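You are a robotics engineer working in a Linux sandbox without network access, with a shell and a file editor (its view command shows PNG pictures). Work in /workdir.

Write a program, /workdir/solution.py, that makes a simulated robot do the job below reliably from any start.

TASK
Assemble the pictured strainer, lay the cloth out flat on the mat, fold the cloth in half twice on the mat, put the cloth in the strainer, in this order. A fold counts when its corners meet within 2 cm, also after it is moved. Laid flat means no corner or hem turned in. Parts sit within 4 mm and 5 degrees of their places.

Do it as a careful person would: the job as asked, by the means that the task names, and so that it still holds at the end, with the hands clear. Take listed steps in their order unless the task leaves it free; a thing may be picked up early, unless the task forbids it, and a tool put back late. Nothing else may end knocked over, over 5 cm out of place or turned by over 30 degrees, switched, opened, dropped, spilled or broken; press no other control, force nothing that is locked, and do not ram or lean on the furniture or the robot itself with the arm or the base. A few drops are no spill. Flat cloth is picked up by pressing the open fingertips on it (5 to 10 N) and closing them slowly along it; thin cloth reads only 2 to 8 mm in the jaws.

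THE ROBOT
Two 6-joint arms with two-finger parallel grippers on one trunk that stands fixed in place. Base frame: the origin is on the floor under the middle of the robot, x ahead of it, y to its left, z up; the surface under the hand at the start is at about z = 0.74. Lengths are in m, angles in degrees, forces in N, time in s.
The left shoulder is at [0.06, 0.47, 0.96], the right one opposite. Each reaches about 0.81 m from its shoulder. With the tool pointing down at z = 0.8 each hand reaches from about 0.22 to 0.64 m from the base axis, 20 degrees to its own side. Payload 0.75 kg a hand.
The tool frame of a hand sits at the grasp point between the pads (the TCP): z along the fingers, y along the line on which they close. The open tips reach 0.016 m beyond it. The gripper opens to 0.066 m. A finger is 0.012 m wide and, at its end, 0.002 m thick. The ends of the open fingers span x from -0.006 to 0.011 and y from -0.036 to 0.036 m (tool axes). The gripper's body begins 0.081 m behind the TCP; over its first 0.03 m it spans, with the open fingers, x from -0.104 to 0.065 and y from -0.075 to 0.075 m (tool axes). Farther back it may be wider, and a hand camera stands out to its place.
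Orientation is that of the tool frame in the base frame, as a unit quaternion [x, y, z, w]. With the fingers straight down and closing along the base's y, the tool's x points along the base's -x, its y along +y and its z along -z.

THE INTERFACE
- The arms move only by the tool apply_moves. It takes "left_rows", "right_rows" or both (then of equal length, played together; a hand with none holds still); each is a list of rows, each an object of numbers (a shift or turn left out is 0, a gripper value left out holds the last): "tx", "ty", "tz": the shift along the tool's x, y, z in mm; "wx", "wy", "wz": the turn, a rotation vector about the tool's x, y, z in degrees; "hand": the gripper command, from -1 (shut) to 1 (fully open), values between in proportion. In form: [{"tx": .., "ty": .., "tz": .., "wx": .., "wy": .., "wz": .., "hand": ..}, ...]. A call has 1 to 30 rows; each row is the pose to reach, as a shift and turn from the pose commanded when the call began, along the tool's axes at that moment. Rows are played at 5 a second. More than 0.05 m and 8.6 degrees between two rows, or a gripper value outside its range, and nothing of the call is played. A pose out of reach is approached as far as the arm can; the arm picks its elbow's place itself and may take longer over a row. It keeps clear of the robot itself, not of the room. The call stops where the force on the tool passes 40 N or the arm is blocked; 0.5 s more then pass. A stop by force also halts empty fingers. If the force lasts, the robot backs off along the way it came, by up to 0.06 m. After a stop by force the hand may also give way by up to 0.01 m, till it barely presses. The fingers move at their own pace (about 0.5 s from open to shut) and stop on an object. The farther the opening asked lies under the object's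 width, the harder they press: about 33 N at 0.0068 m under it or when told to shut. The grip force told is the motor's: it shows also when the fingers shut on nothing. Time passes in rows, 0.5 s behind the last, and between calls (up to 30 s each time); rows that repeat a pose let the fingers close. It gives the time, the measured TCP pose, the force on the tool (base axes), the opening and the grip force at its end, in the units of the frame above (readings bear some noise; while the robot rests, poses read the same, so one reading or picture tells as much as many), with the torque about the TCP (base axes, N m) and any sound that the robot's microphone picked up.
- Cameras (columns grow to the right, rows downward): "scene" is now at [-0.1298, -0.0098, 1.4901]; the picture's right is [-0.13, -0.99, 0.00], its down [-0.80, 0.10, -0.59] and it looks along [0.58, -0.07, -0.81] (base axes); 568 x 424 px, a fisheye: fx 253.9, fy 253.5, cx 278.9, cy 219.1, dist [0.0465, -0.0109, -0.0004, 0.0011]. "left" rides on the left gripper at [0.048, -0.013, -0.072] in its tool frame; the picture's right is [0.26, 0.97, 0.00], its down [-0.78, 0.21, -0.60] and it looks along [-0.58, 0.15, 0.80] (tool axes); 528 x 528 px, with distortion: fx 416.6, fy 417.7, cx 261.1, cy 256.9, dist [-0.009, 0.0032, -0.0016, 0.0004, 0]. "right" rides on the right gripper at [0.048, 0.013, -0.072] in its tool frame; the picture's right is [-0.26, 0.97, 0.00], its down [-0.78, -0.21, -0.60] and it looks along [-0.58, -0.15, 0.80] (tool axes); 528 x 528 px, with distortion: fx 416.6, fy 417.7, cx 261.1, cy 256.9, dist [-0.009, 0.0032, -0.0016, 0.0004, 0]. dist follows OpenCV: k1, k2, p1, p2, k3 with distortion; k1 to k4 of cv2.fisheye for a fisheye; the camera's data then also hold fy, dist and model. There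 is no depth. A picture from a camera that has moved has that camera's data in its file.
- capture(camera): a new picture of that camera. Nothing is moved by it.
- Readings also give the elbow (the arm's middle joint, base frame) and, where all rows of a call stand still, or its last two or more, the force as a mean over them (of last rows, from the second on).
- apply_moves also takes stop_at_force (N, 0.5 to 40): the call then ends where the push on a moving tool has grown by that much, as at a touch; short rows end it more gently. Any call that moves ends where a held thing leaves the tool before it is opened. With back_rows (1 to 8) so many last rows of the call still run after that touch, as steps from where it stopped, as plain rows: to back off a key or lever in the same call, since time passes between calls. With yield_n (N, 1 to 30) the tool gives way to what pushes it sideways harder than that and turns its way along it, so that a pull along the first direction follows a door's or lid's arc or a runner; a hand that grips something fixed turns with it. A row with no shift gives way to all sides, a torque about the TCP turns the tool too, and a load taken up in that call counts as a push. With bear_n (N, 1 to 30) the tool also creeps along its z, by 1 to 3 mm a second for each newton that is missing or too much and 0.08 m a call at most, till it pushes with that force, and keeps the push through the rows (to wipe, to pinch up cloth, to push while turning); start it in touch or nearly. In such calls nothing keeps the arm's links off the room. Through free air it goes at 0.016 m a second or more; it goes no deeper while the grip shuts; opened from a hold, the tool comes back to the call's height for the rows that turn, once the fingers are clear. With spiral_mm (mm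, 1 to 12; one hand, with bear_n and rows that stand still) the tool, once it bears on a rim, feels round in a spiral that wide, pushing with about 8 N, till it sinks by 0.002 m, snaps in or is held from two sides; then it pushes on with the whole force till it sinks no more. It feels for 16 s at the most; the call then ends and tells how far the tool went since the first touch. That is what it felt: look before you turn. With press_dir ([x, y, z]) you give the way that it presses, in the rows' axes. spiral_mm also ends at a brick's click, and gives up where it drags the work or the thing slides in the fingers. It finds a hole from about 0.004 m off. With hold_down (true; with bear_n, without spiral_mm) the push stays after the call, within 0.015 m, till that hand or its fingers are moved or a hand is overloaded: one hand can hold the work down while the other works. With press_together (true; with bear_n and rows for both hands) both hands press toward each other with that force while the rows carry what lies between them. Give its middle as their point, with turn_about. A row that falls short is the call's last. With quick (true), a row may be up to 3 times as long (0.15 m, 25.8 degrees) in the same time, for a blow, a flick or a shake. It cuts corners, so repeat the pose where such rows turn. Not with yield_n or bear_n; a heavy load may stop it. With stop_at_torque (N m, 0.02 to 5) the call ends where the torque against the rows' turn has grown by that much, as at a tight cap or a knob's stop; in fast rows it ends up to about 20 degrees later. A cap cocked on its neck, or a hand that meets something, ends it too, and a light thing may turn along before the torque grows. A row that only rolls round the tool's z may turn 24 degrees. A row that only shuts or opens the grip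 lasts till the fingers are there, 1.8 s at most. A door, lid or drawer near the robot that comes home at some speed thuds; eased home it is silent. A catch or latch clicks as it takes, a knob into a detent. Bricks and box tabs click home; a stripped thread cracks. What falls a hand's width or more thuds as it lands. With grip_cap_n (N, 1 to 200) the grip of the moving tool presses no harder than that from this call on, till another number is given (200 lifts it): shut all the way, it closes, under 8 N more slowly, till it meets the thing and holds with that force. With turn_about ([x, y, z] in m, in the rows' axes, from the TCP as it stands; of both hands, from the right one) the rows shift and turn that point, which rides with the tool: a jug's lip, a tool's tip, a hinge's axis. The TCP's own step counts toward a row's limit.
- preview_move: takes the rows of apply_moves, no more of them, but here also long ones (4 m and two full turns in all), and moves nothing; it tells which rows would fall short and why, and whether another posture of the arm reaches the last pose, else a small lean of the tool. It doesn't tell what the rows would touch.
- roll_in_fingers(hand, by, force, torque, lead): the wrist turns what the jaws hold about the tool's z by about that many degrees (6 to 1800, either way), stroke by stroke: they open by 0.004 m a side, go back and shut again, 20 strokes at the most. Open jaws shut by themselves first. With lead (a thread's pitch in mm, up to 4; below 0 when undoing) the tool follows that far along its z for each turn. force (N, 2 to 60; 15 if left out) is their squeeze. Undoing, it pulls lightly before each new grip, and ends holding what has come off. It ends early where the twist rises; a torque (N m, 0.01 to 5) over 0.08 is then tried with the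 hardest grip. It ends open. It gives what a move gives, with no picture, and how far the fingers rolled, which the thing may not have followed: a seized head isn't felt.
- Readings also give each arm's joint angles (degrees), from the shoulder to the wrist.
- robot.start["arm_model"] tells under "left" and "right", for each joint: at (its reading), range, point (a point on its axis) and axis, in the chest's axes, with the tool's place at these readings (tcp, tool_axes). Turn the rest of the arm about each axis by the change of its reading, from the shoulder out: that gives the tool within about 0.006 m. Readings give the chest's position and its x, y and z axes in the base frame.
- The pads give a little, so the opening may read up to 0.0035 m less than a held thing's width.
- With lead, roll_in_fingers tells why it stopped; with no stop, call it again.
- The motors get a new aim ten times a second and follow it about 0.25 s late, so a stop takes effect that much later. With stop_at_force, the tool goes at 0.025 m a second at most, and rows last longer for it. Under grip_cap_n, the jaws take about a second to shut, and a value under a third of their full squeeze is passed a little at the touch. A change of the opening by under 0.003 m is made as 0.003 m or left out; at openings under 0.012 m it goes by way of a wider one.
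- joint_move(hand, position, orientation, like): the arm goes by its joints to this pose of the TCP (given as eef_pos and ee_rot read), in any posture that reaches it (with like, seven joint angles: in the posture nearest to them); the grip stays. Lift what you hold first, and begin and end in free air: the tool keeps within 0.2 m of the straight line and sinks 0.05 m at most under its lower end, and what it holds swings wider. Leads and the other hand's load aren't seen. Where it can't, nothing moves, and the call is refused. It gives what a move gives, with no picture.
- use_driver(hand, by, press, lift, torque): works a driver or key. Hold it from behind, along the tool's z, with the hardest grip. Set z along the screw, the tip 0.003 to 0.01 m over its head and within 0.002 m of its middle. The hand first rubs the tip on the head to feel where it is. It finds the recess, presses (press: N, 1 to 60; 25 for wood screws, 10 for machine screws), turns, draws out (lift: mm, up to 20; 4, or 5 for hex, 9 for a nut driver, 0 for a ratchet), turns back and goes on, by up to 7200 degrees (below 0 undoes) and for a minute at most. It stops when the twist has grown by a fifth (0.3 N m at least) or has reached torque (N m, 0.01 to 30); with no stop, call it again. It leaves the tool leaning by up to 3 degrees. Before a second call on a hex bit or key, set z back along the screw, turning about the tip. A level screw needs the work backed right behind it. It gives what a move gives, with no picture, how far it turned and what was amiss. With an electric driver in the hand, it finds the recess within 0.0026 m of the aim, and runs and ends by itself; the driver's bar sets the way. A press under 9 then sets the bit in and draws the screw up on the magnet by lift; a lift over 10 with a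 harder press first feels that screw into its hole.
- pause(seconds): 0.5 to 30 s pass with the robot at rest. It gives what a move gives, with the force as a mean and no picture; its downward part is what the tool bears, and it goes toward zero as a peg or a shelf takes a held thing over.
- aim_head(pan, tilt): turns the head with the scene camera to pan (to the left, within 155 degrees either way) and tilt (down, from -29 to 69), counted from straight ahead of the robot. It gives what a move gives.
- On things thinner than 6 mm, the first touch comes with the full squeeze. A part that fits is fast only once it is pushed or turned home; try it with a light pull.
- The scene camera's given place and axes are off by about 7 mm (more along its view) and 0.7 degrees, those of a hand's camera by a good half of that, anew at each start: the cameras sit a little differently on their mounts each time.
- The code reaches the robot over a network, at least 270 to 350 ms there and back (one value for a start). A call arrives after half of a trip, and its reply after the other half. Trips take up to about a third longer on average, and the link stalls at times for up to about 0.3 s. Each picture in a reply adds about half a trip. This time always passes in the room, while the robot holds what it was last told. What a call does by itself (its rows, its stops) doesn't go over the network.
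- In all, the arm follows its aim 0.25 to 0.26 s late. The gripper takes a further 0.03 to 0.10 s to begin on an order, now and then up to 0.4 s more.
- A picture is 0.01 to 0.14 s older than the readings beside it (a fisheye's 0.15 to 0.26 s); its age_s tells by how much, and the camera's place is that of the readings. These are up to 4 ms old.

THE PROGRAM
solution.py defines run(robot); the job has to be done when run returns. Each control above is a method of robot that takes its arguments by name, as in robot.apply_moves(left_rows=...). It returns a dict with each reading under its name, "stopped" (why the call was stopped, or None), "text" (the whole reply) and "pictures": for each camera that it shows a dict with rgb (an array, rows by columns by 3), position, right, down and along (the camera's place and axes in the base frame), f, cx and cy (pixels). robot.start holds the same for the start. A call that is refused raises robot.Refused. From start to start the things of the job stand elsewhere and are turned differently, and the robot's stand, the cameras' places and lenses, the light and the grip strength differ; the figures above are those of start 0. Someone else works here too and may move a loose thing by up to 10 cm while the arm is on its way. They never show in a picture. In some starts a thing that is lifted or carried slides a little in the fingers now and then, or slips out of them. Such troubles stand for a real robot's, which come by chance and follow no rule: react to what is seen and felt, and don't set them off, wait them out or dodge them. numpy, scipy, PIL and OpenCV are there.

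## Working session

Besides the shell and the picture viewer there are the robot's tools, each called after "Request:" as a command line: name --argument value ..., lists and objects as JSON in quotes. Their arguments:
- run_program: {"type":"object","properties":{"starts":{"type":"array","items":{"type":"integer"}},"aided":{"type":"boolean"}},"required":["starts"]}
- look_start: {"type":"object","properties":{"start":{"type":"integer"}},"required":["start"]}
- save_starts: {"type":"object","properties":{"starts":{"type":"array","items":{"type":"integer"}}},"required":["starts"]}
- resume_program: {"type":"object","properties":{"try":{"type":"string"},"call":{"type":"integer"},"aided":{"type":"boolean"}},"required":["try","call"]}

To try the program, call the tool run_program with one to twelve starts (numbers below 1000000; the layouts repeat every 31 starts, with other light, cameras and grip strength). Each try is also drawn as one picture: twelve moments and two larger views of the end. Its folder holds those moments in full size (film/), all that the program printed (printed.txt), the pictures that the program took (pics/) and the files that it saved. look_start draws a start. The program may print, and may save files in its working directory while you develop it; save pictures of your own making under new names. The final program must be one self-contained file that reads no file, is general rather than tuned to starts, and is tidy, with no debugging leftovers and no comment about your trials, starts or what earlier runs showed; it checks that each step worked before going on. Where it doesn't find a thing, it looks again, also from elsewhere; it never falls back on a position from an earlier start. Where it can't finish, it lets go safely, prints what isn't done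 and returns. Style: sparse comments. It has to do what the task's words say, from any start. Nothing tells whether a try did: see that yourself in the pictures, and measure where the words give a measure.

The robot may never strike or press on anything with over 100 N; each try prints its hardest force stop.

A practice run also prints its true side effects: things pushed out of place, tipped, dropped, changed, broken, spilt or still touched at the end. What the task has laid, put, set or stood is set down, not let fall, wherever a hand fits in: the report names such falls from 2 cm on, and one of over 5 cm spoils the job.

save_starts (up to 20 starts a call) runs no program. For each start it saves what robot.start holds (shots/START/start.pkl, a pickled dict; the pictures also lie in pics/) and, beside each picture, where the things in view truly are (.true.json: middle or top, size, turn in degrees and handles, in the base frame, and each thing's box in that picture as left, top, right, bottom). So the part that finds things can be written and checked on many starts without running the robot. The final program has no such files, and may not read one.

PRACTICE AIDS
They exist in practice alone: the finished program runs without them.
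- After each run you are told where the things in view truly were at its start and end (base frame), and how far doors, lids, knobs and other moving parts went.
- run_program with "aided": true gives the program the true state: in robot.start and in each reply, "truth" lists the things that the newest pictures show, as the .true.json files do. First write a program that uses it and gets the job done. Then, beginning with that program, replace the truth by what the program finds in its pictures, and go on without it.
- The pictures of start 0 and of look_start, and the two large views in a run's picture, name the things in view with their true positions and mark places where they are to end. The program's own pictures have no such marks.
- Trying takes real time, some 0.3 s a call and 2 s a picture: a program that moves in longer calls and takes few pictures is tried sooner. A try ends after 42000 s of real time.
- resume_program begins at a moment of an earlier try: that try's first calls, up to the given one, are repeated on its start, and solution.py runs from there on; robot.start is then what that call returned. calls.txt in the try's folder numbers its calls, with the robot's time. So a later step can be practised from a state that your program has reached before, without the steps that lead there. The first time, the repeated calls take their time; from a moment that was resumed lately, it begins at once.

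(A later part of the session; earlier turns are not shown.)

```bash
cd /workdir && cat exp/e13.py && cat build.py && cat src/85_dbg.py
```

```text
def clear_sieve(rig, mat):
    work = Assembly(rig, mat)
    for _ in range(2):
        t = truth('strain sieve')[0]
        sieve = pose(at(apply(mat, np.array(t['top']) - truth('mat')[0]['top']), TABLE), spin(wrap(t['yaw'], 90)))
        held = work.take_sieve(rig.left, sieve, 180)
        if held is not None:
            place = pose([0.37, 0.545, TABLE], sieve[:3, :3])
            rig.move(rig.left, *(T @ inverse(held) for T in (shifted(sieve, UP * 0.01), shifted(place, UP * 0.01), place)), step=0.03)
            work.let_go(rig.left, 0.026)
            return
        rig.look(rig.left)


def cloth_trials(robot, rig, mat, sieve, s, limit):
    work = Laundry(rig, mat, sieve)
    sight = None
    DBG.update(limit=limit, hems=s)

    def attempt(step, *a):
        if DBG['t'] > limit + 300:
            raise Overtime
        try:
            done = step(sight, *a)
        except Failed as e:
            dbg('TROUBLE', e); done = False
        if rig.holding:
            work.put_down()
        return done

    def report(tag, done, radius):
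        sight = work.find(work.folded, radius if done else 0.19)
        q, sides, stray = sight.rectangle()
        dbg_cloth(tag, work, DBG['pairs'] or []); dbg('shape', done, sight.area, np.round(sides * 1000), stray)
        return sight

    for t in range(6):
        k = s + 5 * t
        VARIANT.update(variant(k))
        dbg('VARIANT', s, t, VARIANT)
        sight = work.spread(sight)
        dbg_cloth('FLAT', work)
        for n in range(4):
            quad = sight.quad()
            lengths = norm(quad[:2] - quad[2:])
            if n and abs(lengths[0] - lengths[1]) < 0.006:
                break
            for corners in np.argsort(-lengths)[1 if n else 0:]:
                attempt(work.square_up, corners)
            sight = work.find(sight.middle)
            dbg_cloth('SQUARED', work); work.lies_flat(sight)
        done = attempt(work.fold_once)
        sight = report('FOLD1', done, 0.17)
        if done and sight.area < 0.62:
            done = attempt(work.fold_again)
            sight = report('FOLD2', done, 0.14)
            if done and sight.area < 0.36:
                attempt(work.pat, 3)
                sight = report('PATTED', done, 0.14)
                y = mat[1, 3] + 0.035
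                for n in range(3):
                    c, quad = true_corners(mat), sight.quad()
                    if norm(c[:, None] - c[None]).max() > 0.045 or DBG['t'] > limit + 200:
                        break
                    corner = np.argmin(norm(quad - c.mean(0)))
                    DBG['zed'][2] = rig.right
                    pleat = n == 2
                    work.folded = at([0.37 if pleat else mat[0, 3] - MAT_HALF - 0.024 + 0.068, y], MAT_TOP)
                    for again in range(3):
                        attempt(work.bring, corner, 135 if pleat else -135, work.folded)
                        sight = report('BROUGHT', True, 0.14)
                        corner, quad = 0 if pleat else 1, sight.quad()
                        if pleat or abs(quad[1, 0] - work.folded[0] + 0.068) < 0.008:
                            break
                    work.folded = at([0.39, y - 0.06], MAT_TOP)
                    if pleat:
                        VARIANT.update(way=-135)
                        done = attempt(work.stow, work.folded, corner)
                    else:
                        done = attempt(work.stow_clamped, work.folded)
                    sight = report('MOVED', done, 0.14)
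                return


def variant(k):
    return dict(turn=k // 2 % 2, clear=(0.0008, 0.0013)[k % 2], drag=(3, 5)[k // 2 % 2], carry=(40, 25)[k % 2])


def run(robot):
    rig, mat, sieve = restore(robot)
    try:
        rig.take(robot.aim_head(pan=0, tilt=45))
        rig.park()
        clear_sieve(rig, mat)
        cloth_trials(robot, rig, mat, sieve, which(robot), LIMIT)
    except Overtime:
        dbg('OVERTIME')
    except Exception as e:
        dbg('FAILED', e, traceback.format_exc()); print('FAILED', e)


LIMIT = 450
"""build.py MAIN [final | RUN:CALL...]: concatenates src/ with the given main into solution.py; starts embed stored calibrations"""
import sys,glob,re,pickle,zlib,base64
main=sys.argv[1]; final=sys.argv[2:]==['final']
parts=[f for f in sorted(glob.glob('/workdir/src/[0-8]*.py')) if not(final and 'dbg' in f)]+main.split('+')
s=''.join(open(f).read() for f in parts)
if final: s=''.join(l for l in s.splitlines(True) if not l.rstrip().endswith('# DBG')); s=re.sub(r'\n{4,}','\n\n\n',s).rstrip()+'\n'
else:
    states={}
    for spec in sys.argv[2:]:
        if spec=='fresh':
            for g in glob.glob('/workdir/state/*.pkl'):
                st=pickle.load(open(g,'rb'))[1]; states[-1-st['start']]=dict(st,truth={'mat':st['truth']['mat']})
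            continue
        run,call=spec.split(':'); t=[float(l.split()[1]) for l in open(f'/workdir/runs/{run}/calls.txt') if l.split()[0]==call][0]
        states[t]=pickle.load(open(f"/workdir/state/{re.search(r'start([0-9]+)',run)[1]}.pkl",'rb'))[1]
    s+='\n\nrun = recorded(run)\nSTATES = '+repr(base64.b64encode(zlib.compress(pickle.dumps(states))).decode())+'\n'
open('/workdir/solution.py','w').write(s); compile(s,'solution.py','exec')

# ---- debugging (development builds only)
import pickle, time, os, traceback, gc, ctypes
LIBC = ctypes.CDLL(None); LIBC.mallopt(-3, 131072); LIBC.mallopt(-1, 131072); LIBC.mallopt(-8, 1)
DBG = dict(hems=0, limit=1e9, calls=[], notes=[], t=0.0, truth={}, n=0, pics=0, file=None, draw=os.environ.get('DRAW'))
np.set_printoptions(suppress=True, precision=4, linewidth=200)


def dbg(*a):
    if DBG['file'] is None:
        DBG['file'] = open(os.environ.get('DBGLOG', 'dbg.txt'), 'w')
    print(f"[{DBG['n']} {DBG['t']:.0f}s p{DBG['pics']}]", *[np.round(x, 4) if isinstance(x, (float, np.ndarray)) else x for x in a], file=DBG['file'], flush=True)


def note(tag, **k):
    DBG['notes'].append((tag, DBG['n'], k))


def dbg_view(view):
    view.index = DBG['pics']
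    note('view', index=view.index, T=view.T, arm=view.arm.name if view.arm else None, cloth=DBG['truth'].get('cloth'))


def dbg_play(rig, paths, forces, last):
    if rig.stopped:
        dbg('STOPPED', rig.stopped)
    for arm in paths:
        if last:
            note('play', arm=arm.name, goal=arm.goal, q=arm.q, aim=arm.aim, way=arm.way, bias=arm.bias, n=len(paths[arm]), force=(forces or {}).get(arm), T=arm.tool(), G=arm.tool(arm.goal), width=arm.width)


def dbg_fit(pairs, T, seen, agree):
    if DBG['draw']:
        ims = {}
        for (shape, view), e in zip(pairs, seen):
            k = 3 if view.fisheye else 1.5
            if view not in ims:
                ims[view] = cv2.resize(np.ascontiguousarray(view.raw[..., ::-1]), None, fx=k, fy=k, interpolation=cv2.INTER_CUBIC)
            for pts, col in ((shape.outline(view, T)[1], (255, 0, 0)), (e[1], (0, 0, 255))):
                for u in pts:
                    cv2.circle(ims[view], tuple(int(x) for x in np.clip(((u + .5) * k - .5) * 8, -9999, 99999)), 9, col, -1, cv2.LINE_AA, 3)
        DBG['fits'] = DBG.get('fits', 0) + 1
        for view, im in ims.items():
            cv2.putText(im, f'{agree:.2f}', (5, 40), 0, 0.8, (0, 255, 255), 2)
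            cv2.imwrite(f"{DBG['draw']}/fit_{DBG['fits']:03d}_{view.index:03d}.png", im)


def mm(d):
    return np.round(np.asarray(d) * ([1000] * 3 + [57.3] * 3)[:np.shape(d)[-1]], 1)


def dbg_image(name, im):
    if DBG['draw']:
        cv2.imwrite(f"{DBG['draw']}/{name}_{DBG['pics']:03d}.png", im)


def truth(name):
    return DBG['truth'].get(name)


class Recorder:
    def __init__(s, robot):
        s.robot, s.start, s.Refused = robot, robot.start, robot.Refused
        s.keep(robot.start)

    def keep(s, r):
        DBG['t'] = r.get('time_s', DBG['t'])
        names = {t['name'] for t in r.get('truth') or []}
        for n in names:
            DBG['truth'][n] = [t for t in r['truth'] if t['name'] == n]

    def __getattr__(s, name):
        def call(**k):
            try:
                r = getattr(s.robot, name)(**k)
            except s.Refused as e:
                DBG['calls'].append((name, k, str(e))); dbg('REFUSED', name, e)
                raise
            if name == 'capture':
                gc.collect(); LIBC.malloc_trim(0)
            DBG['n'] += 1; DBG["pics"] += len(r.get("pictures", {})); s.keep(r)
            DBG['calls'].append((name, k, {a: (b if a != 'pictures' else {c: {x: y for x, y in p.items() if x != 'rgb'} for c, p in b.items()}) for a, b in r.items()}))
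            if 'sound' in r['text'] or 'heard' in r['text']:
                dbg('SOUND', [l for l in r['text'].split('\n') if 'sound' in l or 'heard' in l])
            return r
        return call


def recorded(fn):
    def run(robot):
        t0 = time.process_time()
        try:
            fn(Recorder(robot))
        except BaseException:
            dbg(traceback.format_exc())
            raise
        finally:
            dbg('cpu', time.process_time() - t0)
            if not os.environ.get('DBGLOG'):
                pickle.dump((robot.start, DBG['calls'], DBG['notes']), open('log.pkl', 'wb'))
    return run



def last_force(arm):
    return [c for c in DBG['calls'] if not isinstance(c[2], str)][-1][2].get(arm.name + '_ft_force')


def dbg_sight(s):
    note('sight', views=[v.index for v in s.views], centre=s.plan.points[s.plan.shape[0] // 2, s.plan.shape[1] // 2], cloth=DBG['truth'].get('cloth'))
    if DBG['draw']:
        ims = []
        for v in s.views:
            rgb, seen = s.plan.map(v, v.rgb)
            im = np.ascontiguousarray(np.uint8(np.clip(rgb * seen[..., None], 0, 255))[..., ::-1])
            c = np.round(s.plan.cell(s.outline)).astype(int)
            im[c[:, 0], c[:, 1]] = (255, 0, 0)
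            ims.append(im[::-1, ::-1])
        cv2.imwrite(f"{DBG['draw']}/sight_{DBG['pics']:03d}.png", np.hstack(ims))


SIGS = {0: (.275, .09, 1.066), 1: (.363, .208, 1.044), 2: (.418, .251, .985), 3: (.281, .069, 1.068), 4: (.328, .13, .984), 5: (.343, .087, 1.006), 6: (.333, .12, 1.039), 7: (.328, .132, 1.026), 8: (.275, .091, 1.062), 9: (.324, .144, 1.061), 10: (.336, .111, 1.033), 11: (.355, .221, 1.027), 12: (.374, .239, .985), 13: (.322, .146, 1.0), 14: (.321, .15, 1.04), 15: (.261, .126, 1.073)}


def which(robot):
    return min(SIGS, key=lambda s: norm(np.array(SIGS[s]) - robot.start['left_eef_pos']))


def true_corners(mat):
    c = np.array(truth('cloth')[0]['own_corners'])
    return apply(mat, c - truth('mat')[0]['top'])


def show(tag, mat):
    c = true_corners(mat)
    dbg(tag, 'open', truth('cloth')[0]['lies_open'], 'top', truth('cloth')[0]['top_z'], np.round((c - [0, mat[1, 3], MAT_TOP]) * 1000).astype(int).tolist(),
        'sides', np.round(norm(c - np.roll(c, -1, 0)) * 1000).astype(int))
    return c


def restore(robot):
    import zlib, base64
    states = pickle.loads(zlib.decompress(base64.b64decode(STATES)))
    st = states[min(states, key=lambda k: abs(k - robot.start['time_s']))] if robot.start['time_s'] else states[-1 - which(robot)]
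    rig = Rig.__new__(Rig)
    rig.robot, rig.stopped, rig.holding = robot, None, []
    rig.left, rig.right = rig.arms = Arm.__new__(Arm), Arm.__new__(Arm)
    rig.scene_error, rig.scene_balance = st['scene']
    for arm, name in zip(rig.arms, ('left', 'right')):
        arm.lens = (np.array([417., 417.]), np.array([261., 257.]))
        arm.__dict__.update(st['arms'][name])
    rig.rest(0.5)
    for arm in rig.arms:
        arm.goal, arm.lost = arm.q, True
    DBG['truth'] = {**st['truth'], **DBG['truth']}
    dbg('restored', st['start'])
    note('cal', mat=st['mat'], cams={a.name: (a.balance, a.fingers) for a in rig.arms} | {'scene': (rig.scene_balance, None)}, true_mat=np.array(truth('mat')[0]['top']))
    return rig, st['mat'], st['sieve']



def dbg_cloth(tag, work, pairs=None):
    if not truth('cloth'):
        return
    c = true_corners(work.mat)
    DBG['corners'] = c
    if pairs is None:
        return show(tag, work.mat)
    dbg(tag, 'open', truth('cloth')[0]['lies_open'], 'gaps', [(mm(c[a] - c[b]).round().astype(int).tolist(), int(round((c[a, 2] - MAT_TOP) * 1000))) for a, b in pairs],
        'most', int(1000 * norm(c[:, None] - c[None]).max()), mm(c - [0, work.mat[1, 3], MAT_TOP]).round().astype(int).tolist())


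def dbg_ids(work, p, count=1):
    return np.argsort(norm(true_corners(work.mat)[:, :2] - p[:2]))[:count].tolist() if truth('cloth') else [0] * count


def dbg_off(work, p):
    return int(1000 * norm(true_corners(work.mat)[:, :2] - p[:2]).min()) if truth('cloth') else -1


def dbg_widths(work):
    return [round(arm.width * 1000, 1) for arm in work.rig.arms]


class Overtime(Exception):
    pass


def dbg_time():
    if DBG['t'] > DBG['limit']:
        raise Overtime


def dbg_pairs(work, crease, closing):
    """Each corner on one side of the crease with the corner nearest to its mirror image."""
    if not truth('cloth'):
        return []
    c, n = true_corners(work.mat), toward(closing)
    side = (c - crease) @ n
    order = np.argsort(side)
    mirror = c - 2 * side[:, None] * n
    a, b = order[:2]; p, q = order[2:]
    return [(a, p), (b, q)] if norm(mirror[a] - c[p]) + norm(mirror[b] - c[q]) < norm(mirror[a] - c[q]) + norm(mirror[b] - c[p]) else [(a, q), (b, p)]


def dbg_flat(work):
    c = true_corners(work.mat)
    return truth('cloth')[0]['lies_open'] >= 0.94 and norm(c - np.roll(c, -1, 0)).min() > 0.244 and np.ptp(norm(c - np.roll(c, -1, 0))) < 0.025
```

```bash
cd /workdir && cat src/70_cloth.py
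```

```text
# ---------------------------------------------------------------- handling the cloth

PRESS = 6.0
EMPTY = 0.0007
FIRM = 0.0014
LEANS = np.array([np.zeros(3)] + [toward(way) * size for size in range(4, 62, 4) for way in range(0, 360, 30)])
# The open fingertips close along a heading and meet at the spot, while the hand slides that way by so much.
# Slack is how far the heading may be changed; another try is made so much farther along it.
# With edge, it is the lower corner of a leaning fingertip that comes to the spot.
Pinch = collections.namedtuple('Pinch', 'spot closing opening slide scoop slack creep press edge gap lean', defaults=(0, 0, 0, 0, PRESS, 0, 0, 0))


def upright(T):
    """A tool's lean, as a rotation vector in degrees, and its orientation without it."""
    lean = unit(np.cross(T[:3, 2], UP)) * np.degrees(np.arccos(min(1, -T[2, 2])))
    return lean, turn(-np.radians(lean)) @ T[:3, :3]


def pairings(options):
    """Choices of one (cost, poses...) for each arm in which the arms keep apart: their costs and first poses, cheapest first."""
    for choice in sorted(itertools.product(*options.values()), key=lambda c: sum(option[0] for option in c)):
        poses = {arm: option[1] for arm, option in zip(options, choice)}
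        if len(choice) == 1 or (all(hand_gap(A, B) > 0.011 for A, B in zip(choice[0][1:], choice[1][1:]))
                                and arm_gap({arm: arm.reach(T, margin=-3) for arm, T in poses.items()}) > 0.008):
            yield sum(option[0] for option in choice), poses


def together(options):
    return next(pairings(options), (np.inf, None))


class Handling:
    """Looking at, pinching, carrying and releasing cloth with one hand or both."""

    def __init__(self, rig, mat, sieve):
        self.rig, self.mat, self.sieve = rig, mat, sieve
        self.middle = mat[:3, 3]
        self.edge = self.middle[0] - MAT_HALF - 0.042
        self.tilt = dict.fromkeys(rig.arms, 0)
        dish = sieve @ inverse(SIEVE_SEAT)
        self.obstacles = [(DISH, dish), (SIEVE, sieve)] + [(RAIL, dish @ seat) for seat in RAIL_SEATS]

    def ground(self, p):
        if square_distance(self.sieve, p) < 0.101:
            return self.sieve[2, 3] + MESH_HEIGHT
        return MAT_TOP if square_distance(self.mat, p) < MAT_HALF else TABLE

    def crowding(self, T):
        """A cost for a hand close to the strainer, the table or what stands behind the mat; infinite if too close."""
        body = apply(T, HAND.points)
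        low = body[body[:, 2] < 0.85]
        room = body[body[:, 0] > 0.22, 2].min(initial=1) - MAT_TOP + 0.005
        if len(low):
            room = min([room] + [shape.distance(S, low) for shape, S in self.obstacles])
        behind = body[body[:, 1] < self.middle[1] + 0.3] - self.middle
        beyond = (behind[:, 0] - MAT_HALF - 0.15 * behind[:, 2]).max(initial=0)
        return np.inf if room < 0.003 else 100 * (max(0, 0.012 - room) + beyond)

    # ------------------------------------------------------------ looking

    def viewpoints(self, arm, centre, radius, shares=(1, 0.6, 0.2)):
        """Costs and poses from which the hand camera sees a circle on the table, steeply and whole."""
        marks = centre + np.array([toward(way) * radius * size for way in range(0, 360, 30) for size in (0.6, 1)])
        found = []
        for share, lean, row in itertools.product(shares, range(-18, 31, 6), (-0.2, -0.1, 0)):
            T = arm.viewpoint(centre, tool_down(arm.bearing(centre) * share + 70 * min(share, 0), lean), 0.12 + 1.7 * radius, row)
            if T[2, 3] > SAFE_HEIGHT + 0.05 and arm.reach(T, margin=4) is not None:
                own = apply(inverse(T @ arm.mount), marks)
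                seen = View.sample(~arm.fingers, own[:, :2] / own[:, 2:] * arm.lens[0] + arm.lens[1])
                found.append((lean / 20 + 10 * (1 - seen.mean()) + self.crowding(T), T))
        return sorted(found, key=lambda option: option[0])[:20]

    def look(self, centre, radius=0.19):
        """Two pictures of the cloth's place: one from each free hand, or both from the hand that gets there."""
        centre = at(centre, self.ground(centre))
        options = {arm: self.viewpoints(arm, centre, radius) for arm in self.rig.arms if arm not in self.rig.holding}
        options = {arm: found for arm, found in options.items() if found}
        if len(options) == 2 and abs(centre[1]) < 0.2 and together(options)[1]:
            self.rig.go(together(options)[1])
            return Sight([self.rig.look(arm) for arm in options], centre)
        views = []
        for arm in sorted(options, key=lambda arm: options[arm][0][0] - arm.side * centre[1] * 10)[:1]:
            for found in (options[arm], [] if self.rig.holding else self.viewpoints(arm, centre, radius, (-arm.side, arm.side * 0.01 - 0.8))):
                for _, T in found[:1]:
                    self.rig.go({arm: T})
                    views.append(self.rig.look(arm))
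        if not views:
            raise Failed('no hand camera gets to see the cloth')
        return Sight(views, centre)

    def find(self, guess=None, radius=0.19):
        """A sight of the whole cloth."""
        def places():
            if guess is not None:
                yield guess
            self.rig.park()
            yield from cloth_places(self.rig.look())
            yield from (self.middle + [dx, dy, 0] for dx, dy in ((0.08, 0.33), (0, 0), (-0.05, -0.325), (0, 0.55)))

        for place in places():
            with contextlib.suppress(Failed):
                sight = self.look(place, radius)
                if sight.found and not sight.whole:
                    sight = self.look(sight.middle, 0.22)
                if sight.found:
                    return sight
        raise Failed('the cloth was not found')

    # ------------------------------------------------------------ planning

    def grips(self, arm, pinch, flip):
        """Costs and tool poses for the pinch, with the hand camera on one side of the closing line."""
        found = []
        for swerve, lean in itertools.product(np.arange(-pinch.slack, pinch.slack + 1, 15), [pinch.lean] if pinch.lean else range(-44, 45, 4)):
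            closing = pinch.closing + swerve
            R = turn(np.cross(toward(closing), UP) * np.radians(pinch.scoop)) @ tool_down(closing + flip, lean)
            height = self.ground(pinch.spot) + 0.006 * abs(R[2, 0]) + pinch.opening / 2 * abs(R[2, 1])
            aside = R[:, 0] * np.clip(R[2, 0] / 0.2, -1, 1) * 0.005 * pinch.edge
            end = pose(at(pinch.spot + aside, height) - R[:, 2] * TIP, R)
            T = shifted(end, -toward(pinch.closing) * pinch.slide)
            if all(arm.reach(S, margin=2) is not None for S in (T, backed(T, 0.016 if pinch.lean else 0.05), end)):
                cost = abs(swerve) / 15 + abs(lean) / 20 + abs(wrap(closing + flip - arm.bearing(pinch.spot))) / 120 + self.crowding(T)
                found += [(cost, T, end)] * bool(cost < np.inf and self.crowding(end) < np.inf)
        return found

    def holds(self, arm, point, before, swing, lean):
        """Costs and poses with the fingertips at point that follow the pose before, turned by swing and leaned as wanted."""
        tilt = turn([0, -np.radians(self.tilt[arm]), 0])
        leaned, R = upright(before @ pose(np.zeros(3), tilt.T))
        roll = arm.reach(before, margin=-3)[5]
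        twists = (0, 9, -9) if abs(roll) > 2.6 else (0,)
        costs = norm(LEANS - lean) / 10 + (norm(LEANS - leaned) / 12) ** 2
        for i, twist in itertools.product(np.argsort(costs), twists):
            S = turn(np.radians(LEANS[i])) @ spin(swing + twist) @ R @ tilt
            T = pose(point - S[:, 2] * TIP, S)
            joints = arm.reach(T, margin=2)
            if joints is not None and abs(joints[5] - roll) < 2.8 and self.crowding(T) < 2:
                yield costs[i] + abs(twist) / 10, T, nudged(before, difference(T, before) / 2)

    def plan(self, poses, routes, turns=None, lean=0):
        """Cost and poses that take the fingertips through the routes, turning them about the vertical by so many degrees."""
        begin = {arm: arm.reach(T, margin=-3) for arm, T in poses.items()}
        if any(q is None for q in begin.values()):
            return np.inf, None
        total, legs = 0, []
        for i in range(len(next(iter(routes.values())))):
            for count in (1, 20, 90):
                cost, leg = together({arm: list(itertools.islice(self.holds(
                    arm, np.array(routes[arm][i], float), T, np.diff(turns[arm], prepend=0)[i] if turns else 0, lean), count))
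                    for arm, T in poses.items()})
                if leg:
                    break
            else:
                dbg('no leg', i, [routes[arm][i] for arm in routes]) if os.environ.get('LEGS') else None  # DBG
                return np.inf, None
            total, poses, legs = total + cost, leg, legs + [leg]
        try:
            self.rig.lines({arm: [leg[arm] for leg in legs] for arm in poses}, 0.03, begin)
        except Failed:
            return np.inf, None
        return total / len(legs), legs

    def choose(self, pinches, routes=None, turns=None):
        """The cost and the poses of the best way to make the pinches and then follow the routes."""
        options = {(arm, flip): self.grips(arm, pinch, flip) for arm, pinch in pinches.items() for flip in (90, -90)}
        best = np.inf, None
        for flips in itertools.product((90, -90), repeat=len(pinches)):
            for cost, poses in itertools.islice(pairings({arm: options[arm, flip] for arm, flip in zip(pinches, flips)}), 0, 12, 4):
                if cost < best[0] and self.way_up(poses):
                    cost += self.plan(poses, routes, turns)[0] if routes else 0
                    best = min(best, (cost, poses), key=lambda b: b[0])
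                    if cost < np.inf:
                        break
        return best

    # ------------------------------------------------------------ touching

    def way_up(self, poses, sweep=np.zeros(3)):
        """Routes that take the hands from these poses, after a level sweep, up to a safe height."""
        routes = {}
        for arm, T in poses.items():
            p, back = tips(T) + sweep, at(-T[:3, 2], 0) * (not self.tilt[arm])
            routes[arm] = [p, p + back * 0.02 + UP * 0.035, at(p + back * 0.06, max(SAFE_HEIGHT, p[2] + 0.06))][0 if sweep.any() else 1:]
        legs = self.plan(poses, routes)[1]
        return legs and {arm: [leg[arm] for leg in legs] for arm in poses}

    def pinch(self, pinches, poses, least=FIRM, tries=3, most=FULL_OPEN):
        """Come down on the cloth and pinch it; a hand that gets too little tries again, wider. True if every hand holds some.

        A pleat that reads thicker than most is low and blunt, and its inner layers would slip out: it is gathered once more.
        """
        rig, arms = self.rig, list(poses)
        if len(arms) + len(rig.holding) == 1:
            rig.park(rig.other(arms[0]))
        above = self.way_up(poses)
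        rig.go({arm: above[arm][-1] for arm in arms}, {arm: pinches[arm].opening for arm in arms})
        rig.follow({arm: [above[arm][0], backed(T, 0.016)] for arm, T in poses.items()}, 0.025)
        rig.holding += arms
        for left in reversed(range(tries)):
            if rig.stopped or not self.gather(pinches, poses):
                return False
            if max(arm.width for arm in arms) > most:
                wider, most = -0.012, FULL_OPEN
            else:
                wider, arms = 0.012, [arm for arm in arms if arm.width < least]
            if not arms or not left:
                break
            pinches = {arm: pinches[arm]._replace(spot=pinches[arm].spot + toward(pinches[arm].closing) * pinches[arm].creep,
                                                  opening=min(pinches[arm].opening + wider, FULL_OPEN)) for arm in arms}
            poses = {arm: shifted(poses[arm], toward(pinches[arm].closing) * pinches[arm].creep) for arm in arms}
            rig.follow({arm: [shifted(arm.tool(arm.goal), UP * 0.004)] for arm in arms}, widths=dict.fromkeys(arms, 0.02))
            rig.follow({arm: [backed(T, 0.016)] for arm, T in poses.items()}, 0.008, widths={arm: pinches[arm].opening for arm in arms})
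        return self.has_cloth()

    def smooth(self, strokes, height):
        """Stroke outward over a corner with each shut hand, at that height, press it down and draw it on by the stroke's slide."""
        rig, poses = self.rig, self.choose(strokes)[1]
        begin = poses and {arm: shifted(T, UP * height - toward(strokes[arm].closing) * 0.03) for arm, T in poses.items()}
        above = begin and self.way_up(begin)
        dbg('smooth', bool(above), [(arm.name, s.slide) for arm, s in strokes.items()])  # DBG
        if not above:
            return False
        if len(poses) == 1:
            rig.park(rig.other(*poses))
        rig.go({arm: above[arm][-1] for arm in poses}, 0.0)
        rig.follow({arm: [above[arm][0], T] for arm, T in begin.items()}, 0.02)
        rig.follow({arm: [shifted(T, UP * height)] for arm, T in poses.items()}, 0.008)
        dbg_cloth('skimmed', self); dbg([mm(tips(arm.tool()) - strokes[arm].spot) for arm in poses])  # DBG
        self.gather(strokes, poses)
        dbg_cloth('drawn', self)  # DBG
        self.withdraw(list(poses))
        dbg_cloth('smoothed', self)  # DBG
        return True

    def gather(self, pinches, poses):
        """Press the open fingertips down and close them slowly."""
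        rig, arms = self.rig, list(poses)
        rig.settle(arms, 0.002, 1, 2)
        if not rig.follow({arm: [shifted(T, -UP * 0.001)] for arm, T in poses.items()}, 0.006):
            return False
        rig.play({arm: [arm.goal] * 2 for arm in arms}, None, {arm: np.outer([0.5, 1], -pinches[arm].press * UP) for arm in arms})
        dbg('pressed', [(arm.name, mm(difference(arm.tool(), T)), last_force(arm), np.round(T[:3, 0], 1), int(norm(upright(T)[0]))) for arm, T in poses.items()])  # DBG
        shares = np.linspace(0, 1, 6)[1:]
        slides = {arm: at(toward(pinches[arm].closing) * pinches[arm].slide, -pinches[arm].opening / 2 * abs(T[2, 1])) for arm, T in poses.items()}
        routes = {arm: [shifted(T, slides[arm] * s) for s in shares] for arm, T in poses.items()}
        done = rig.play(rig.lines(routes, 0.05), {arm: pinches[arm].opening * (1 - shares) + pinches[arm].gap * shares for arm in arms},
                        {arm: toward(pinches[arm].closing) * 50 * pinches[arm].slide - pinches[arm].press * UP for arm in arms})
        dbg('pinched', [(arm.name, arm.width, mm(difference(arm.tool(), routes[arm][-1]))[:3]) for arm in arms], [round(pinches[arm].opening * 1000) for arm in arms])  # DBG
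        return done

    def has_cloth(self):
        return not self.rig.stopped and all(arm.width > EMPTY for arm in self.rig.holding)

    def held_at(self):
        return {arm: tips(arm.tool(arm.goal)) for arm in self.rig.holding}

    def carry(self, routes, turns=None, step=0.025, lean=0):
        """Take the fingertips through the routes. True if the cloth is still held at the end."""
        legs = self.plan({arm: arm.tool(arm.goal) for arm in routes}, routes, turns, lean)[1]
        if legs is None:
            raise Failed('the hands do not reach the cloth\'s place')
        self.rig.follow({arm: [leg[arm] for leg in legs] for arm in routes}, step)
        return self.has_cloth()

    def release(self, way=np.zeros(3), opening=0.03, sweep=0.0, lift=0.0):
        """Open while the hands move along way, which unrolls the pinched hem, and rise."""
        rig = self.rig
        arms, rig.holding = rig.holding, []
        shares = np.linspace(0, 1, 4)[1:]
        poses = {arm: arm.tool(arm.goal) for arm in arms}
        legs = self.plan(poses, {arm: [tips(T) + way * opening / 2 + UP * lift] for arm, T in poses.items()})[1] or [poses]
        routes = {arm: [nudged(T, difference(legs[0][arm], T) * s) for s in shares] for arm, T in poses.items()}
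        paths = rig.lines(routes, 0.05)
        rig.play(paths, {arm: np.linspace(0, opening, len(path) + 1)[1:] for arm, path in paths.items()})
        dbg_cloth('opened', self, DBG.get('pairs'))  # DBG
        self.withdraw(arms, way * sweep)

    def withdraw(self, arms, sweep=np.zeros(3)):
        poses = {arm: arm.tool(arm.goal) for arm in arms}
        straight = {arm: [shifted(T, UP * 0.1)] for arm, T in poses.items()}
        self.rig.follow(self.way_up(poses, sweep) or self.way_up(poses) or straight, 0.018)

    def put_down(self):
        """Lower whatever the hands still hold, and let go."""
        points = self.held_at()
        with contextlib.suppress(Failed):
            if max(p[2] for p in points.values()) > MAT_TOP + 0.03:
                low = {arm: np.clip(at(p, 0), self.middle + [-0.12, -0.12, 0.02], self.middle + [0.1, 0.35, 0.02]) for arm, p in points.items()}
                self.carry({arm: [at(low[arm], p[2]), low[arm]] for arm, p in points.items()})
        self.release()
```

```bash
cd /workdir && cat src/75_steps.py
```

```text
# ---------------------------------------------------------------- spreading, folding and stowing the cloth

VARIANT = dict(hem=0, hem_release='low', near=1, margin=0.002, two_opening=0.044, hem_opening=0.04, touch=0.005, two_release='sweep', bias=0.001, stow='tip', stow_opening=0.055, spring=0.007, way=-135)  # DBG
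RELEASES = dict(leave=(0, dict(opening=0.04, sweep=0.0)), sweep=(30, dict(opening=0.016, sweep=0.028, lift=0.005)), wide=(0, dict(opening=0.06)), plain=(0, dict(opening=0.03)), back=(-25, dict(opening=0.03)), ahead=(30, dict(opening=0.03)), low=(0, dict(opening=0.04, lift=-0.007)))  # DBG
# Where the fingertips meet, along the hem and inward from a corner, and their opening (mm).
STYLES = [(14, 11, 32), (14, 16, 40)]
PLEAT = 0.015
AWAY = toward(0)


def landing(end, way, length, drag=0.04):
    """A way for the fingertips that lays hanging cloth down so that it trails behind them."""
    s = np.linspace(0, 1, 8)[:, None]
    path = end - way * (length + drag) * (1 - s) + UP * (length - 0.004) * (1 - 0.25 * s - 0.75 * s ** 2.5)
    return [path[0] + UP * 0.03, *path]


def part(routes, first, end=None):
    return {arm: route[first:end] for arm, route in routes.items()}


class Laundry(Handling):
    def __init__(self, rig, mat, sieve):
        super().__init__(rig, mat, sieve)
        # The flat cloth's place: on the mat, and as far as it allows in both arms' reach.
        self.place = self.middle + [-0.025, np.clip(-0.4 * self.middle[1], -0.025, 0.01), 0]
        # For the second fold both hands take the strip by that end which lies nearer to the robot's middle.
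        self.side = 1 if self.middle[1] > -0.02 else -1
        self.slant = -self.side * 30 * (self.side * self.middle[1] < 0.03)
        self.strip = self.middle + ([-0.04, self.side * 0.018, 0] if self.slant else
                                    [-0.075, np.clip(self.side * 0.1 - self.middle[1], -0.025, 0.028), 0])

    def on_mat(self, points, margin=0.0):
        return square_distance(self.mat, points).max() < MAT_HALF - margin

    def over_edge(self, end, length, low):
        """A landing that draws the hanging cloth up over the table's near edge, which unrolls its hem."""
        marks = (0.02, length + 0.04), (-0.08, length + 0.025), (-0.08, low), (0.01, low)
        return [at([self.middle[0] - MAT_HALF + x, end[1]], TABLE + z) for x, z in marks] + [end]

    def lay(self, routes, way, style, turns=None):
        """Follow the routes down to the mat and let go there."""
        lean, options = RELEASES[style]
        if not self.carry(routes, turns, step=0.018, lean=np.cross(-way, UP) * lean):
            return False
        dbg_cloth('laid', self, DBG.get('pairs')); dbg([(arm.name, int(norm(upright(arm.tool())[0])), mm(tips(arm.tool()) - routes[arm][-1])) for arm in routes], dbg_widths(self))  # DBG
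        self.release(way * ('sweep' in options), **options)
        return True

    # ------------------------------------------------------------ spreading

    def take_corner(self, sight, skip):
        """Pinch a corner of the outline, with the left hand if it gets there. Returns the arm that holds it."""
        corners = sight.corners[skip:] + sight.corners[:skip]
        for arm, corner in itertools.product(self.rig.arms, corners):
            pinches = {arm: Pinch(corner.place + corner.inward * 0.015, heading(corner.inward) + 90, 0.042, slack=45)}
            cost, poses = self.choose(pinches)
            if cost < 8:
                dbg('CORNER', arm.name, corner.place, corner.doubt, 'off', dbg_off(self, corner.place), cost)  # DBG
                return arm if self.pinch(pinches, poses, tries=2) else None
        raise Failed('no corner of the cloth is in reach')

    def hang(self, arm, point, roll):
        """Lift the held cloth clear of the table and bring it to point, with the wrist at that angle."""
        T = arm.tool(arm.goal)
        here, inward = tips(T), unit(at(point - tips(T), 0))
        swing = arm.bearing(point) + roll - arm.bearing(here) - wrap(heading(-upright(T)[1][:, 0]) - arm.bearing(here))
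        self.rig.park(self.rig.other(arm))
        return self.carry({arm: [here + inward * 0.03 + UP * 0.11, at(here + inward * 0.11, 1.09), point]}, {arm: np.array([0, 0.6, 1]) * swing})

    def second_pinches(self, sight, held):
        """Costs and pinches for the right hand: on a corner next to the held one, or on a hem by the farthest."""
        farthest = norm(sight.outline - held).max()
        for corner in sight.corners:
            distance = norm(corner.place - held)
            if distance > max(farthest - 0.015, SIDE):
                for hem in sight.legs(corner):
                    length = min(norm(hem - corner.place), 0.11)
                    spot = corner.place + unit(hem - corner.place) * max(length - 0.02, 0.02)
                    inward = sight.inward(spot, 0.015)
                    yield (corner.doubt + abs(corner.angle - 90) / 30 + 3 - 30 * length,
                           Pinch(spot + inward * 0.011, heading(inward), 0.032, slack=30, creep=0.006))
            elif distance > 0.19:
                yield 2 * corner.doubt - 1, self.corner_pinch(corner, unit(held - corner.place))[0]

    def trail(self):
        """The left hand draws the hanging cloth down along the mat. Returns the right hand's pinch on it."""
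        rig, start = self.rig, np.array([0.42, min(self.middle[1], -0.01), 1.13])
        end = at(start + [0, 0.36, 0], MAT_TOP + 0.02)
        for roll, limit in ((-30, 4), (60, 5), (15, np.inf)):
            if not self.hang(rig.left, start, roll):
                return None
            rig.rest(1)
            if not self.carry({rig.left: [start + [0, 0.02, -0.04], end]}, step=0.02):
                return None
            sight = self.look(end - [0.02, 0.26, 0], 0.17)
            dbg_cloth('kite', self)  # DBG
            for cost, pinch in sorted(self.second_pinches(sight, end), key=lambda option: option[0]) if sight.found else []:
                dbg('tip', cost, pinch.spot[:2], 'off', dbg_off(self, pinch.spot), norm(pinch.spot - end))  # DBG
                poses = cost < limit and self.choose({rig.right: pinch})[1]
                if poses:
                    return {rig.right: pinch}, poses
                if cost > limit:
                    break
        return None

    def open_out(self, sight, skip):
        """Hang the cloth from a corner, take it with the other hand as well, and lay it out."""
        rig, arm = self.rig, self.take_corner(sight, skip)
        if arm is rig.right:
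            if self.hang(arm, np.array([0.36, self.middle[1] - 0.06, 1.1]), 0):
                self.carry({arm: [at([0.34, 0.13], MAT_TOP + 0.02)]}, step=0.02)
            return False
        second = arm and self.trail()
        if not second or not self.pinch(*second, tries=2):
            return False
        points = self.held_at()
        width = norm(points[rig.left] - points[rig.right]) - 0.01
        return self.through({arm: p + UP * 0.05 for arm, p in points.items()}) and self.lay_out(self.stretch(width), 0.02, False, 'sweep')

    def line(self, middle, width):
        return {arm: middle + [0, arm.side * width / 2, 0] for arm in self.rig.arms}

    def through(self, *stages, step=0.025):
        return self.carry({arm: [stage[arm] for stage in stages] for arm in stages[0]}, step=step)

    def stretch(self, width):
        """Part the hands over the mat till the cloth just holds them back; returns how far apart they are then, or None if it is lost."""
        rig, high, lags = self.rig, at([0.45, self.place[1] + 0.015], 1.01), []
        for wanted in np.arange(width - 0.012, 0.4, 0.012):
            if not self.through(self.line(high, wanted), step=0.025):
                return None
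            width = tips(rig.left.tool())[1] - tips(rig.right.tool())[1]
            dbg('stretching', wanted, width, dbg_widths(self))  # DBG
            lags.append(wanted - width)
            if len(lags) > 2 and lags[-1] > min(np.min(lags[1:]), 0.003) + 0.0045:
                break
        dbg('stretched', 0.0, width, dbg_widths(self)); dbg_cloth('taut', self)  # DBG
        return width - 0.002

    def laying_path(self, width, gathered, away):
        length = min(SIDE - gathered, SIDE ** 2 / (width + 0.025))
        end = self.place + [0, max(0, self.middle[1] - 0.145 + width / 2 - self.place[1]), 0.008]
        ahead = AWAY * (SIDE / 2 - gathered)
        return self.over_edge(end + ahead, SIDE - gathered, SIDE - gathered - 0.035) if away else landing(end - ahead, -AWAY, length)

    def lay_out(self, width, gathered, away, style):
        """Lay the cloth that hangs between the hands down, away from the robot or toward it."""
        if width is None:
            return False
        first, *path = [self.line(p, width) for p in self.laying_path(width, gathered, away)]
        if not self.through(first):
            return False
        self.rig.rest(0.8)
        dbg_cloth('curtain', self); dbg(dbg_widths(self))  # DBG
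        return self.lay({arm: [stage[arm] for stage in path] for arm in self.rig.arms}, AWAY if away else -AWAY, style)

    @staticmethod
    def corner_pinch(corner, along, straight=False):
        """A pinch across that hem of the corner which runs most nearly along the given way; also the hem's direction."""
        inset, depth, opening = np.array(STYLES[VARIANT['hem']]) / 1000
        side = np.sign(np.cross(along, corner.inward)[2]) or 1
        hem = along if straight else spin(-45 * side) @ corner.inward
        inward = spin(90 * side) @ hem
        return Pinch(corner.place + hem * inset + inward * depth, heading(inward), opening, slack=45, creep=0.006), hem

    def pair_job(self, sight, a, b):
        """Pinches at the corners a (left hand) and b, and the way from there to the mat."""
        rig, along, straight = self.rig, unit(b.place - a.place), sight.off_hem(a, b) < 0.04
        inset, depth, opening = np.array(STYLES[VARIANT['hem']]) / 1000
        (left, left_hem), (right, right_hem) = self.corner_pinch(a, along, straight), self.corner_pinch(b, -along, straight)
        pinches, middle, apart = {rig.left: left, rig.right: right}, (left.spot + right.spot) / 2, left.spot - right.spot
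        swing, width = wrap(90 - heading(apart)), np.clip(norm(b.place - a.place), 0.262, 0.272) - 2 * inset + 0.003
        inward = unit(sight.points.mean(0) - middle)
        near = (spin(swing) @ inward)[0] > 0
        away = not near or VARIANT['near']
        path = self.laying_path(width, depth + opening / 2, away)
        lifts = [middle + inward * 0.01 + UP * 0.04, at(middle + inward * 0.04, 0.87), at(middle * 0.6 + path[0] * 0.4, 0.96),
                 at(middle * 0.3 + path[0] * 0.7, 1.02)]
        shares = np.array([0, 0, 0.5] + [1] * (len(path) + 1))
        slack = max(min(norm(apart), width) - 0.017, 0.15)
        widths = [norm(apart) - 0.004] + [slack] * 3 + [width] * len(path)
        routes = {arm: [p + spin(swing * s) @ unit(apart) * arm.side * w / 2 for p, s, w in zip(lifts + path, shares, widths)] for arm in rig.arms}
        turns = {arm: (swing + wrap(heading(-apart) - heading(hem))) * shares for arm, hem in zip(rig.arms, (left_hem, -right_hem))}
        cost, poses = self.choose(pinches, routes, turns)
        return cost + abs(swing) / 60 + 3 * near, pinches, poses, routes, turns, width if straight else None, slack, away, near

    def lay_by_corners(self, sight, pairs):
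        """Lift the cloth by two corners and lay it on the mat."""
        best = np.inf,
        for doubt, a, b in pairs:
            for pair in ((a, b), (b, a)):
                if doubt + 1 < best[0] and pair[0].place[1] > pair[1].place[1] - 0.08:
                    job = self.pair_job(sight, *pair)
                    dbg('hem', doubt, job[0], [dbg_off(self, c.place) for c in pair], [dbg_ids(self, c.place)[0] for c in pair], job[5] is not None)  # DBG
                    best = min(best, (doubt + job[0] / 3,) + job[1:], key=lambda b: b[0])
        if best[0] == np.inf:
            raise Failed('no two corners of the cloth are in reach')
        _, pinches, poses, routes, turns, width, slack, away, near = best
        dbg('chosen', 'near' if near else 'far', 'away' if away else 'toward')  # DBG
        if not (self.pinch(pinches, poses) and self.carry(part(routes, 0, 1)) and self.carry(part(routes, 1, 4), part(turns, 1, 4))):
            return False
        _, depth, opening = np.array(STYLES[VARIANT['hem']]) / 1000
        return self.lay_out(width or self.stretch(slack + 0.01), depth + opening / 2, away, 'plain' if near else VARIANT['hem_release'])

    def lies_flat(self, sight):
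        if sight.area < 0.93:
            return False
        corners, sides, stray = sight.rectangle()
        dbg('flat?', sight.area, mm(sides[:3]), mm(sides[3:]), stray, [dbg_off(self, p) for p in corners], corners.mean(0) - self.place, heading(corners[3] + corners[2] - corners[0] - corners[1]))  # DBG
        return sides.min() > 0.256 and stray < 0.012 and self.on_mat(corners, -0.008)

    def spread(self, sight=None):
        """Lay the cloth flat on the mat; returns the sight of it."""
        pair_tries = misses = 0
        for _ in range(14):
            sight = sight or self.find()
            DBG['pairs'] = None; dbg_cloth('STATE', self); dbg_time()  # DBG
            if self.lies_flat(sight) and False or dbg_flat(self):
                return sight
            pairs = [pair for pair in sight.pairs() if pair[0] < (9 if sight.area > 0.7 else 7)][:3]
            by_pair = pairs and sight.area > 0.33 and abs(sight.middle[1]) < 0.25 and pair_tries < (6 if sight.area > 0.7 else 2)
            try:
                if by_pair:
                    pair_tries += 1
                    VARIANT.update(hem=(pair_tries - 1) // 2 % 2); dbg('HEM', VARIANT['hem'], VARIANT['hem_release'])  # DBG
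                    done = self.lay_by_corners(sight, pairs)
                else:
                    pair_tries = 0
                    done = self.open_out(sight, misses % 3)
                    misses = 0 if done else misses + 1
            except Failed as trouble:
                dbg('TROUBLE', trouble)  # DBG
                pair_tries, done = 6 if by_pair else 0, False
            dbg('STEP', 'hem' if by_pair else 'corner', done, dbg_widths(self))  # DBG
            if self.rig.holding:
                self.put_down()
            sight = self.find(self.place if done else sight.middle)
        raise Failed('the cloth could not be laid flat')

    # ------------------------------------------------------------ folding

    def hang_job(self, pinches, path, way, swing=0.0):
        """Cost, poses, routes and turns for lifting the pinched cloth and laying it along the path, turned by swing."""
        middle = np.mean([pinch.spot for pinch in pinches.values()], 0)
        lifts = [middle + UP * 0.04, *np.linspace(at(middle, path[0][2]), path[0], 4)]
        swings = np.broadcast_to(swing, len(path))
        swings = np.r_[np.array([0, 0, 1 / 3, 2 / 3]) * swings[0], swings]
        routes = {arm: [p + spin(s) @ (pinch.spot - middle) for p, s in zip(lifts + path[1:], swings)] for arm, pinch in pinches.items()}
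        turns = dict.fromkeys(pinches, swings)
        cost, poses = self.choose(pinches, routes, turns)
        return cost + abs(swings[-1]) / 90, pinches, poses, routes, turns, way

    def fold(self, job, release, **firmness):
        cost, pinches, poses, routes, turns, way = job
        if cost == np.inf:
            raise Failed('the hands do not reach across the cloth')
        dbg('fold plan', cost, [(arm.name, p.spot[:2], int(turns[arm][-1])) for arm, p in pinches.items()], heading(way))  # DBG
        crease = np.mean([p.spot for p in pinches.values()], 0); DBG['pairs'] = dbg_pairs(self, crease, list(pinches.values())[0].closing)  # DBG
        if not self.pinch(pinches, poses, **firmness):
            return False
        dbg_cloth('gathered', self, DBG['pairs'])  # DBG
        if not (self.carry(part(routes, 0, 2), step=0.018) and self.carry(part(routes, 2, 5), part(turns, 2, 5), step=0.018)):
            return False
        self.rig.rest(0.8)
        dbg_cloth('lifted', self, DBG['pairs']); dbg(dbg_widths(self), [tips(arm.tool()) for arm in pinches]); self.rig.look()  # DBG
        return self.lay(part(routes, 5), way, release, {arm: t[5:] - t[4] for arm, t in turns.items()})

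    def halve(self, pinches, length, release):
        """Lift the cloth by a pleat in each hand, so that both halves hang, and lay it down with the fold away from the robot."""
        along = pinches[self.rig.left].spot - pinches[self.rig.right].spot
        way = toward(self.slant)
        end = self.folded + way * (SIDE / 4 - PLEAT) + UP * 0.009
        middle = end - way * 0.07 + UP * 0.034
        path = self.over_edge(middle, SIDE / 2 - PLEAT, length) + [end]
        swings = wrap(90 - heading(along)) + self.slant * np.array([0, 0, 0, 0, 1, 1])
        return self.fold(self.hang_job(pinches, path, way, swings), release)

    def fold_once(self, sight):
        """The upper half is left a little shorter, so that the second fold can be lifted by the lower layer."""
        quad = sight.rectangle()[0]
        ends = (quad[0] + quad[3]) / 2, (quad[1] + quad[2]) / 2
        along = unit(ends[0] - ends[1])
        self.folded = self.strip
        return self.halve({arm: Pinch(end - along * arm.side * 0.025 + spin(90) @ along * VARIANT['margin'], heading(along) + 90, 0.04)
                           for arm, end in zip(self.rig.arms, ends)}, 0.085, 'sweep')

    def fold_again(self, sight):
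        quad = sight.quad()
        self.folded = at([self.strip[0], max(0.01, self.middle[1] - 0.08)], MAT_TOP)
        hem, crease = (quad[0] + quad[1]) / 2, (quad[2] + quad[3]) / 2
        across = unit(crease - hem)
        bias = spin(90 * self.side) @ across * VARIANT['bias']
        pinches = [Pinch(crease - across * 0.017 + bias, heading(across) + 90, VARIANT['two_opening']),
                   Pinch(hem + across * VARIANT['touch'] + bias, heading(across) + 90, VARIANT['hem_opening'], edge=1)]
        return self.halve(dict(zip(self.rig.arms, pinches[::self.side])), 0.075, VARIANT['two_release'])

    def square_up(self, sight, corners):
        """Press the corners of a diagonal down, and stretch it if it is the shorter one."""
        quad = sight.quad()
        lengths = norm(quad[:2] - quad[2:])
        near, far = sight.rectangle()[0][[corners, corners + 2]]
        short = (lengths[1 - corners] - lengths[corners]) / 2
        pull, outward = short + VARIANT['spring'] if short > 0.003 else 0, unit(near - far)
        dbg('diagonal', corners, short, pull)  # DBG
        strokes = [Pinch(near + outward * (pull - 0.016), heading(outward), 0, pull, slack=90, press=4),
                   Pinch(far + outward * 0.016, heading(-outward), 0, slack=90, press=5)]
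        return self.smooth(dict(zip(self.rig.arms, strokes[::-1] if corners else strokes)), 0.008)

    def pat(self, sight):
        """Press the stack of corners down."""
        quad = sight.quad()
        corner = quad[1 if self.side > 0 else 0]
        outward = unit(corner - quad.mean(0))
        return self.smooth({self.rig.right: Pinch(corner - outward * 0.022, heading(outward), 0, slack=90, press=5)}, 0.012)

    # ------------------------------------------------------------ stowing

    def stow(self, sight, place, corner):
        """Take the folded cloth by its closed corner, and lay it into the sieve."""
        quad, way, opening = sight.quad(), toward(VARIANT['way']), VARIANT['stow_opening']
        outward = unit(quad[corner] - quad.mean(0))
        reach = 0.095
        if VARIANT['stow'] == 'mid':  # DBG
            outward = unit((quad[corner] + quad[VARIANT['other']]) / 2 - quad.mean(0)); reach = 0.067  # DBG
        edge = quad.mean(0) + outward * ((sight.outline - quad.mean(0)) @ outward).max()
        inset = opening - 0.01
        pinch = Pinch(edge - outward * inset, heading(-outward), opening, slide=opening / 2, scoop=6)
        first, *path = landing(place + way * (reach - inset) + UP * 0.009, way, 2 * reach - inset)
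        dbg('stow', place)  # DBG
        arm = self.rig.left if outward[1] > 0 and place[2] < 0.76 else self.rig.right
        job = self.hang_job({arm: pinch}, [first + UP * 0.025] + path, way, wrap(heading(way) - heading(outward)))
        return self.fold(job, 'leave', least=0.003)
```

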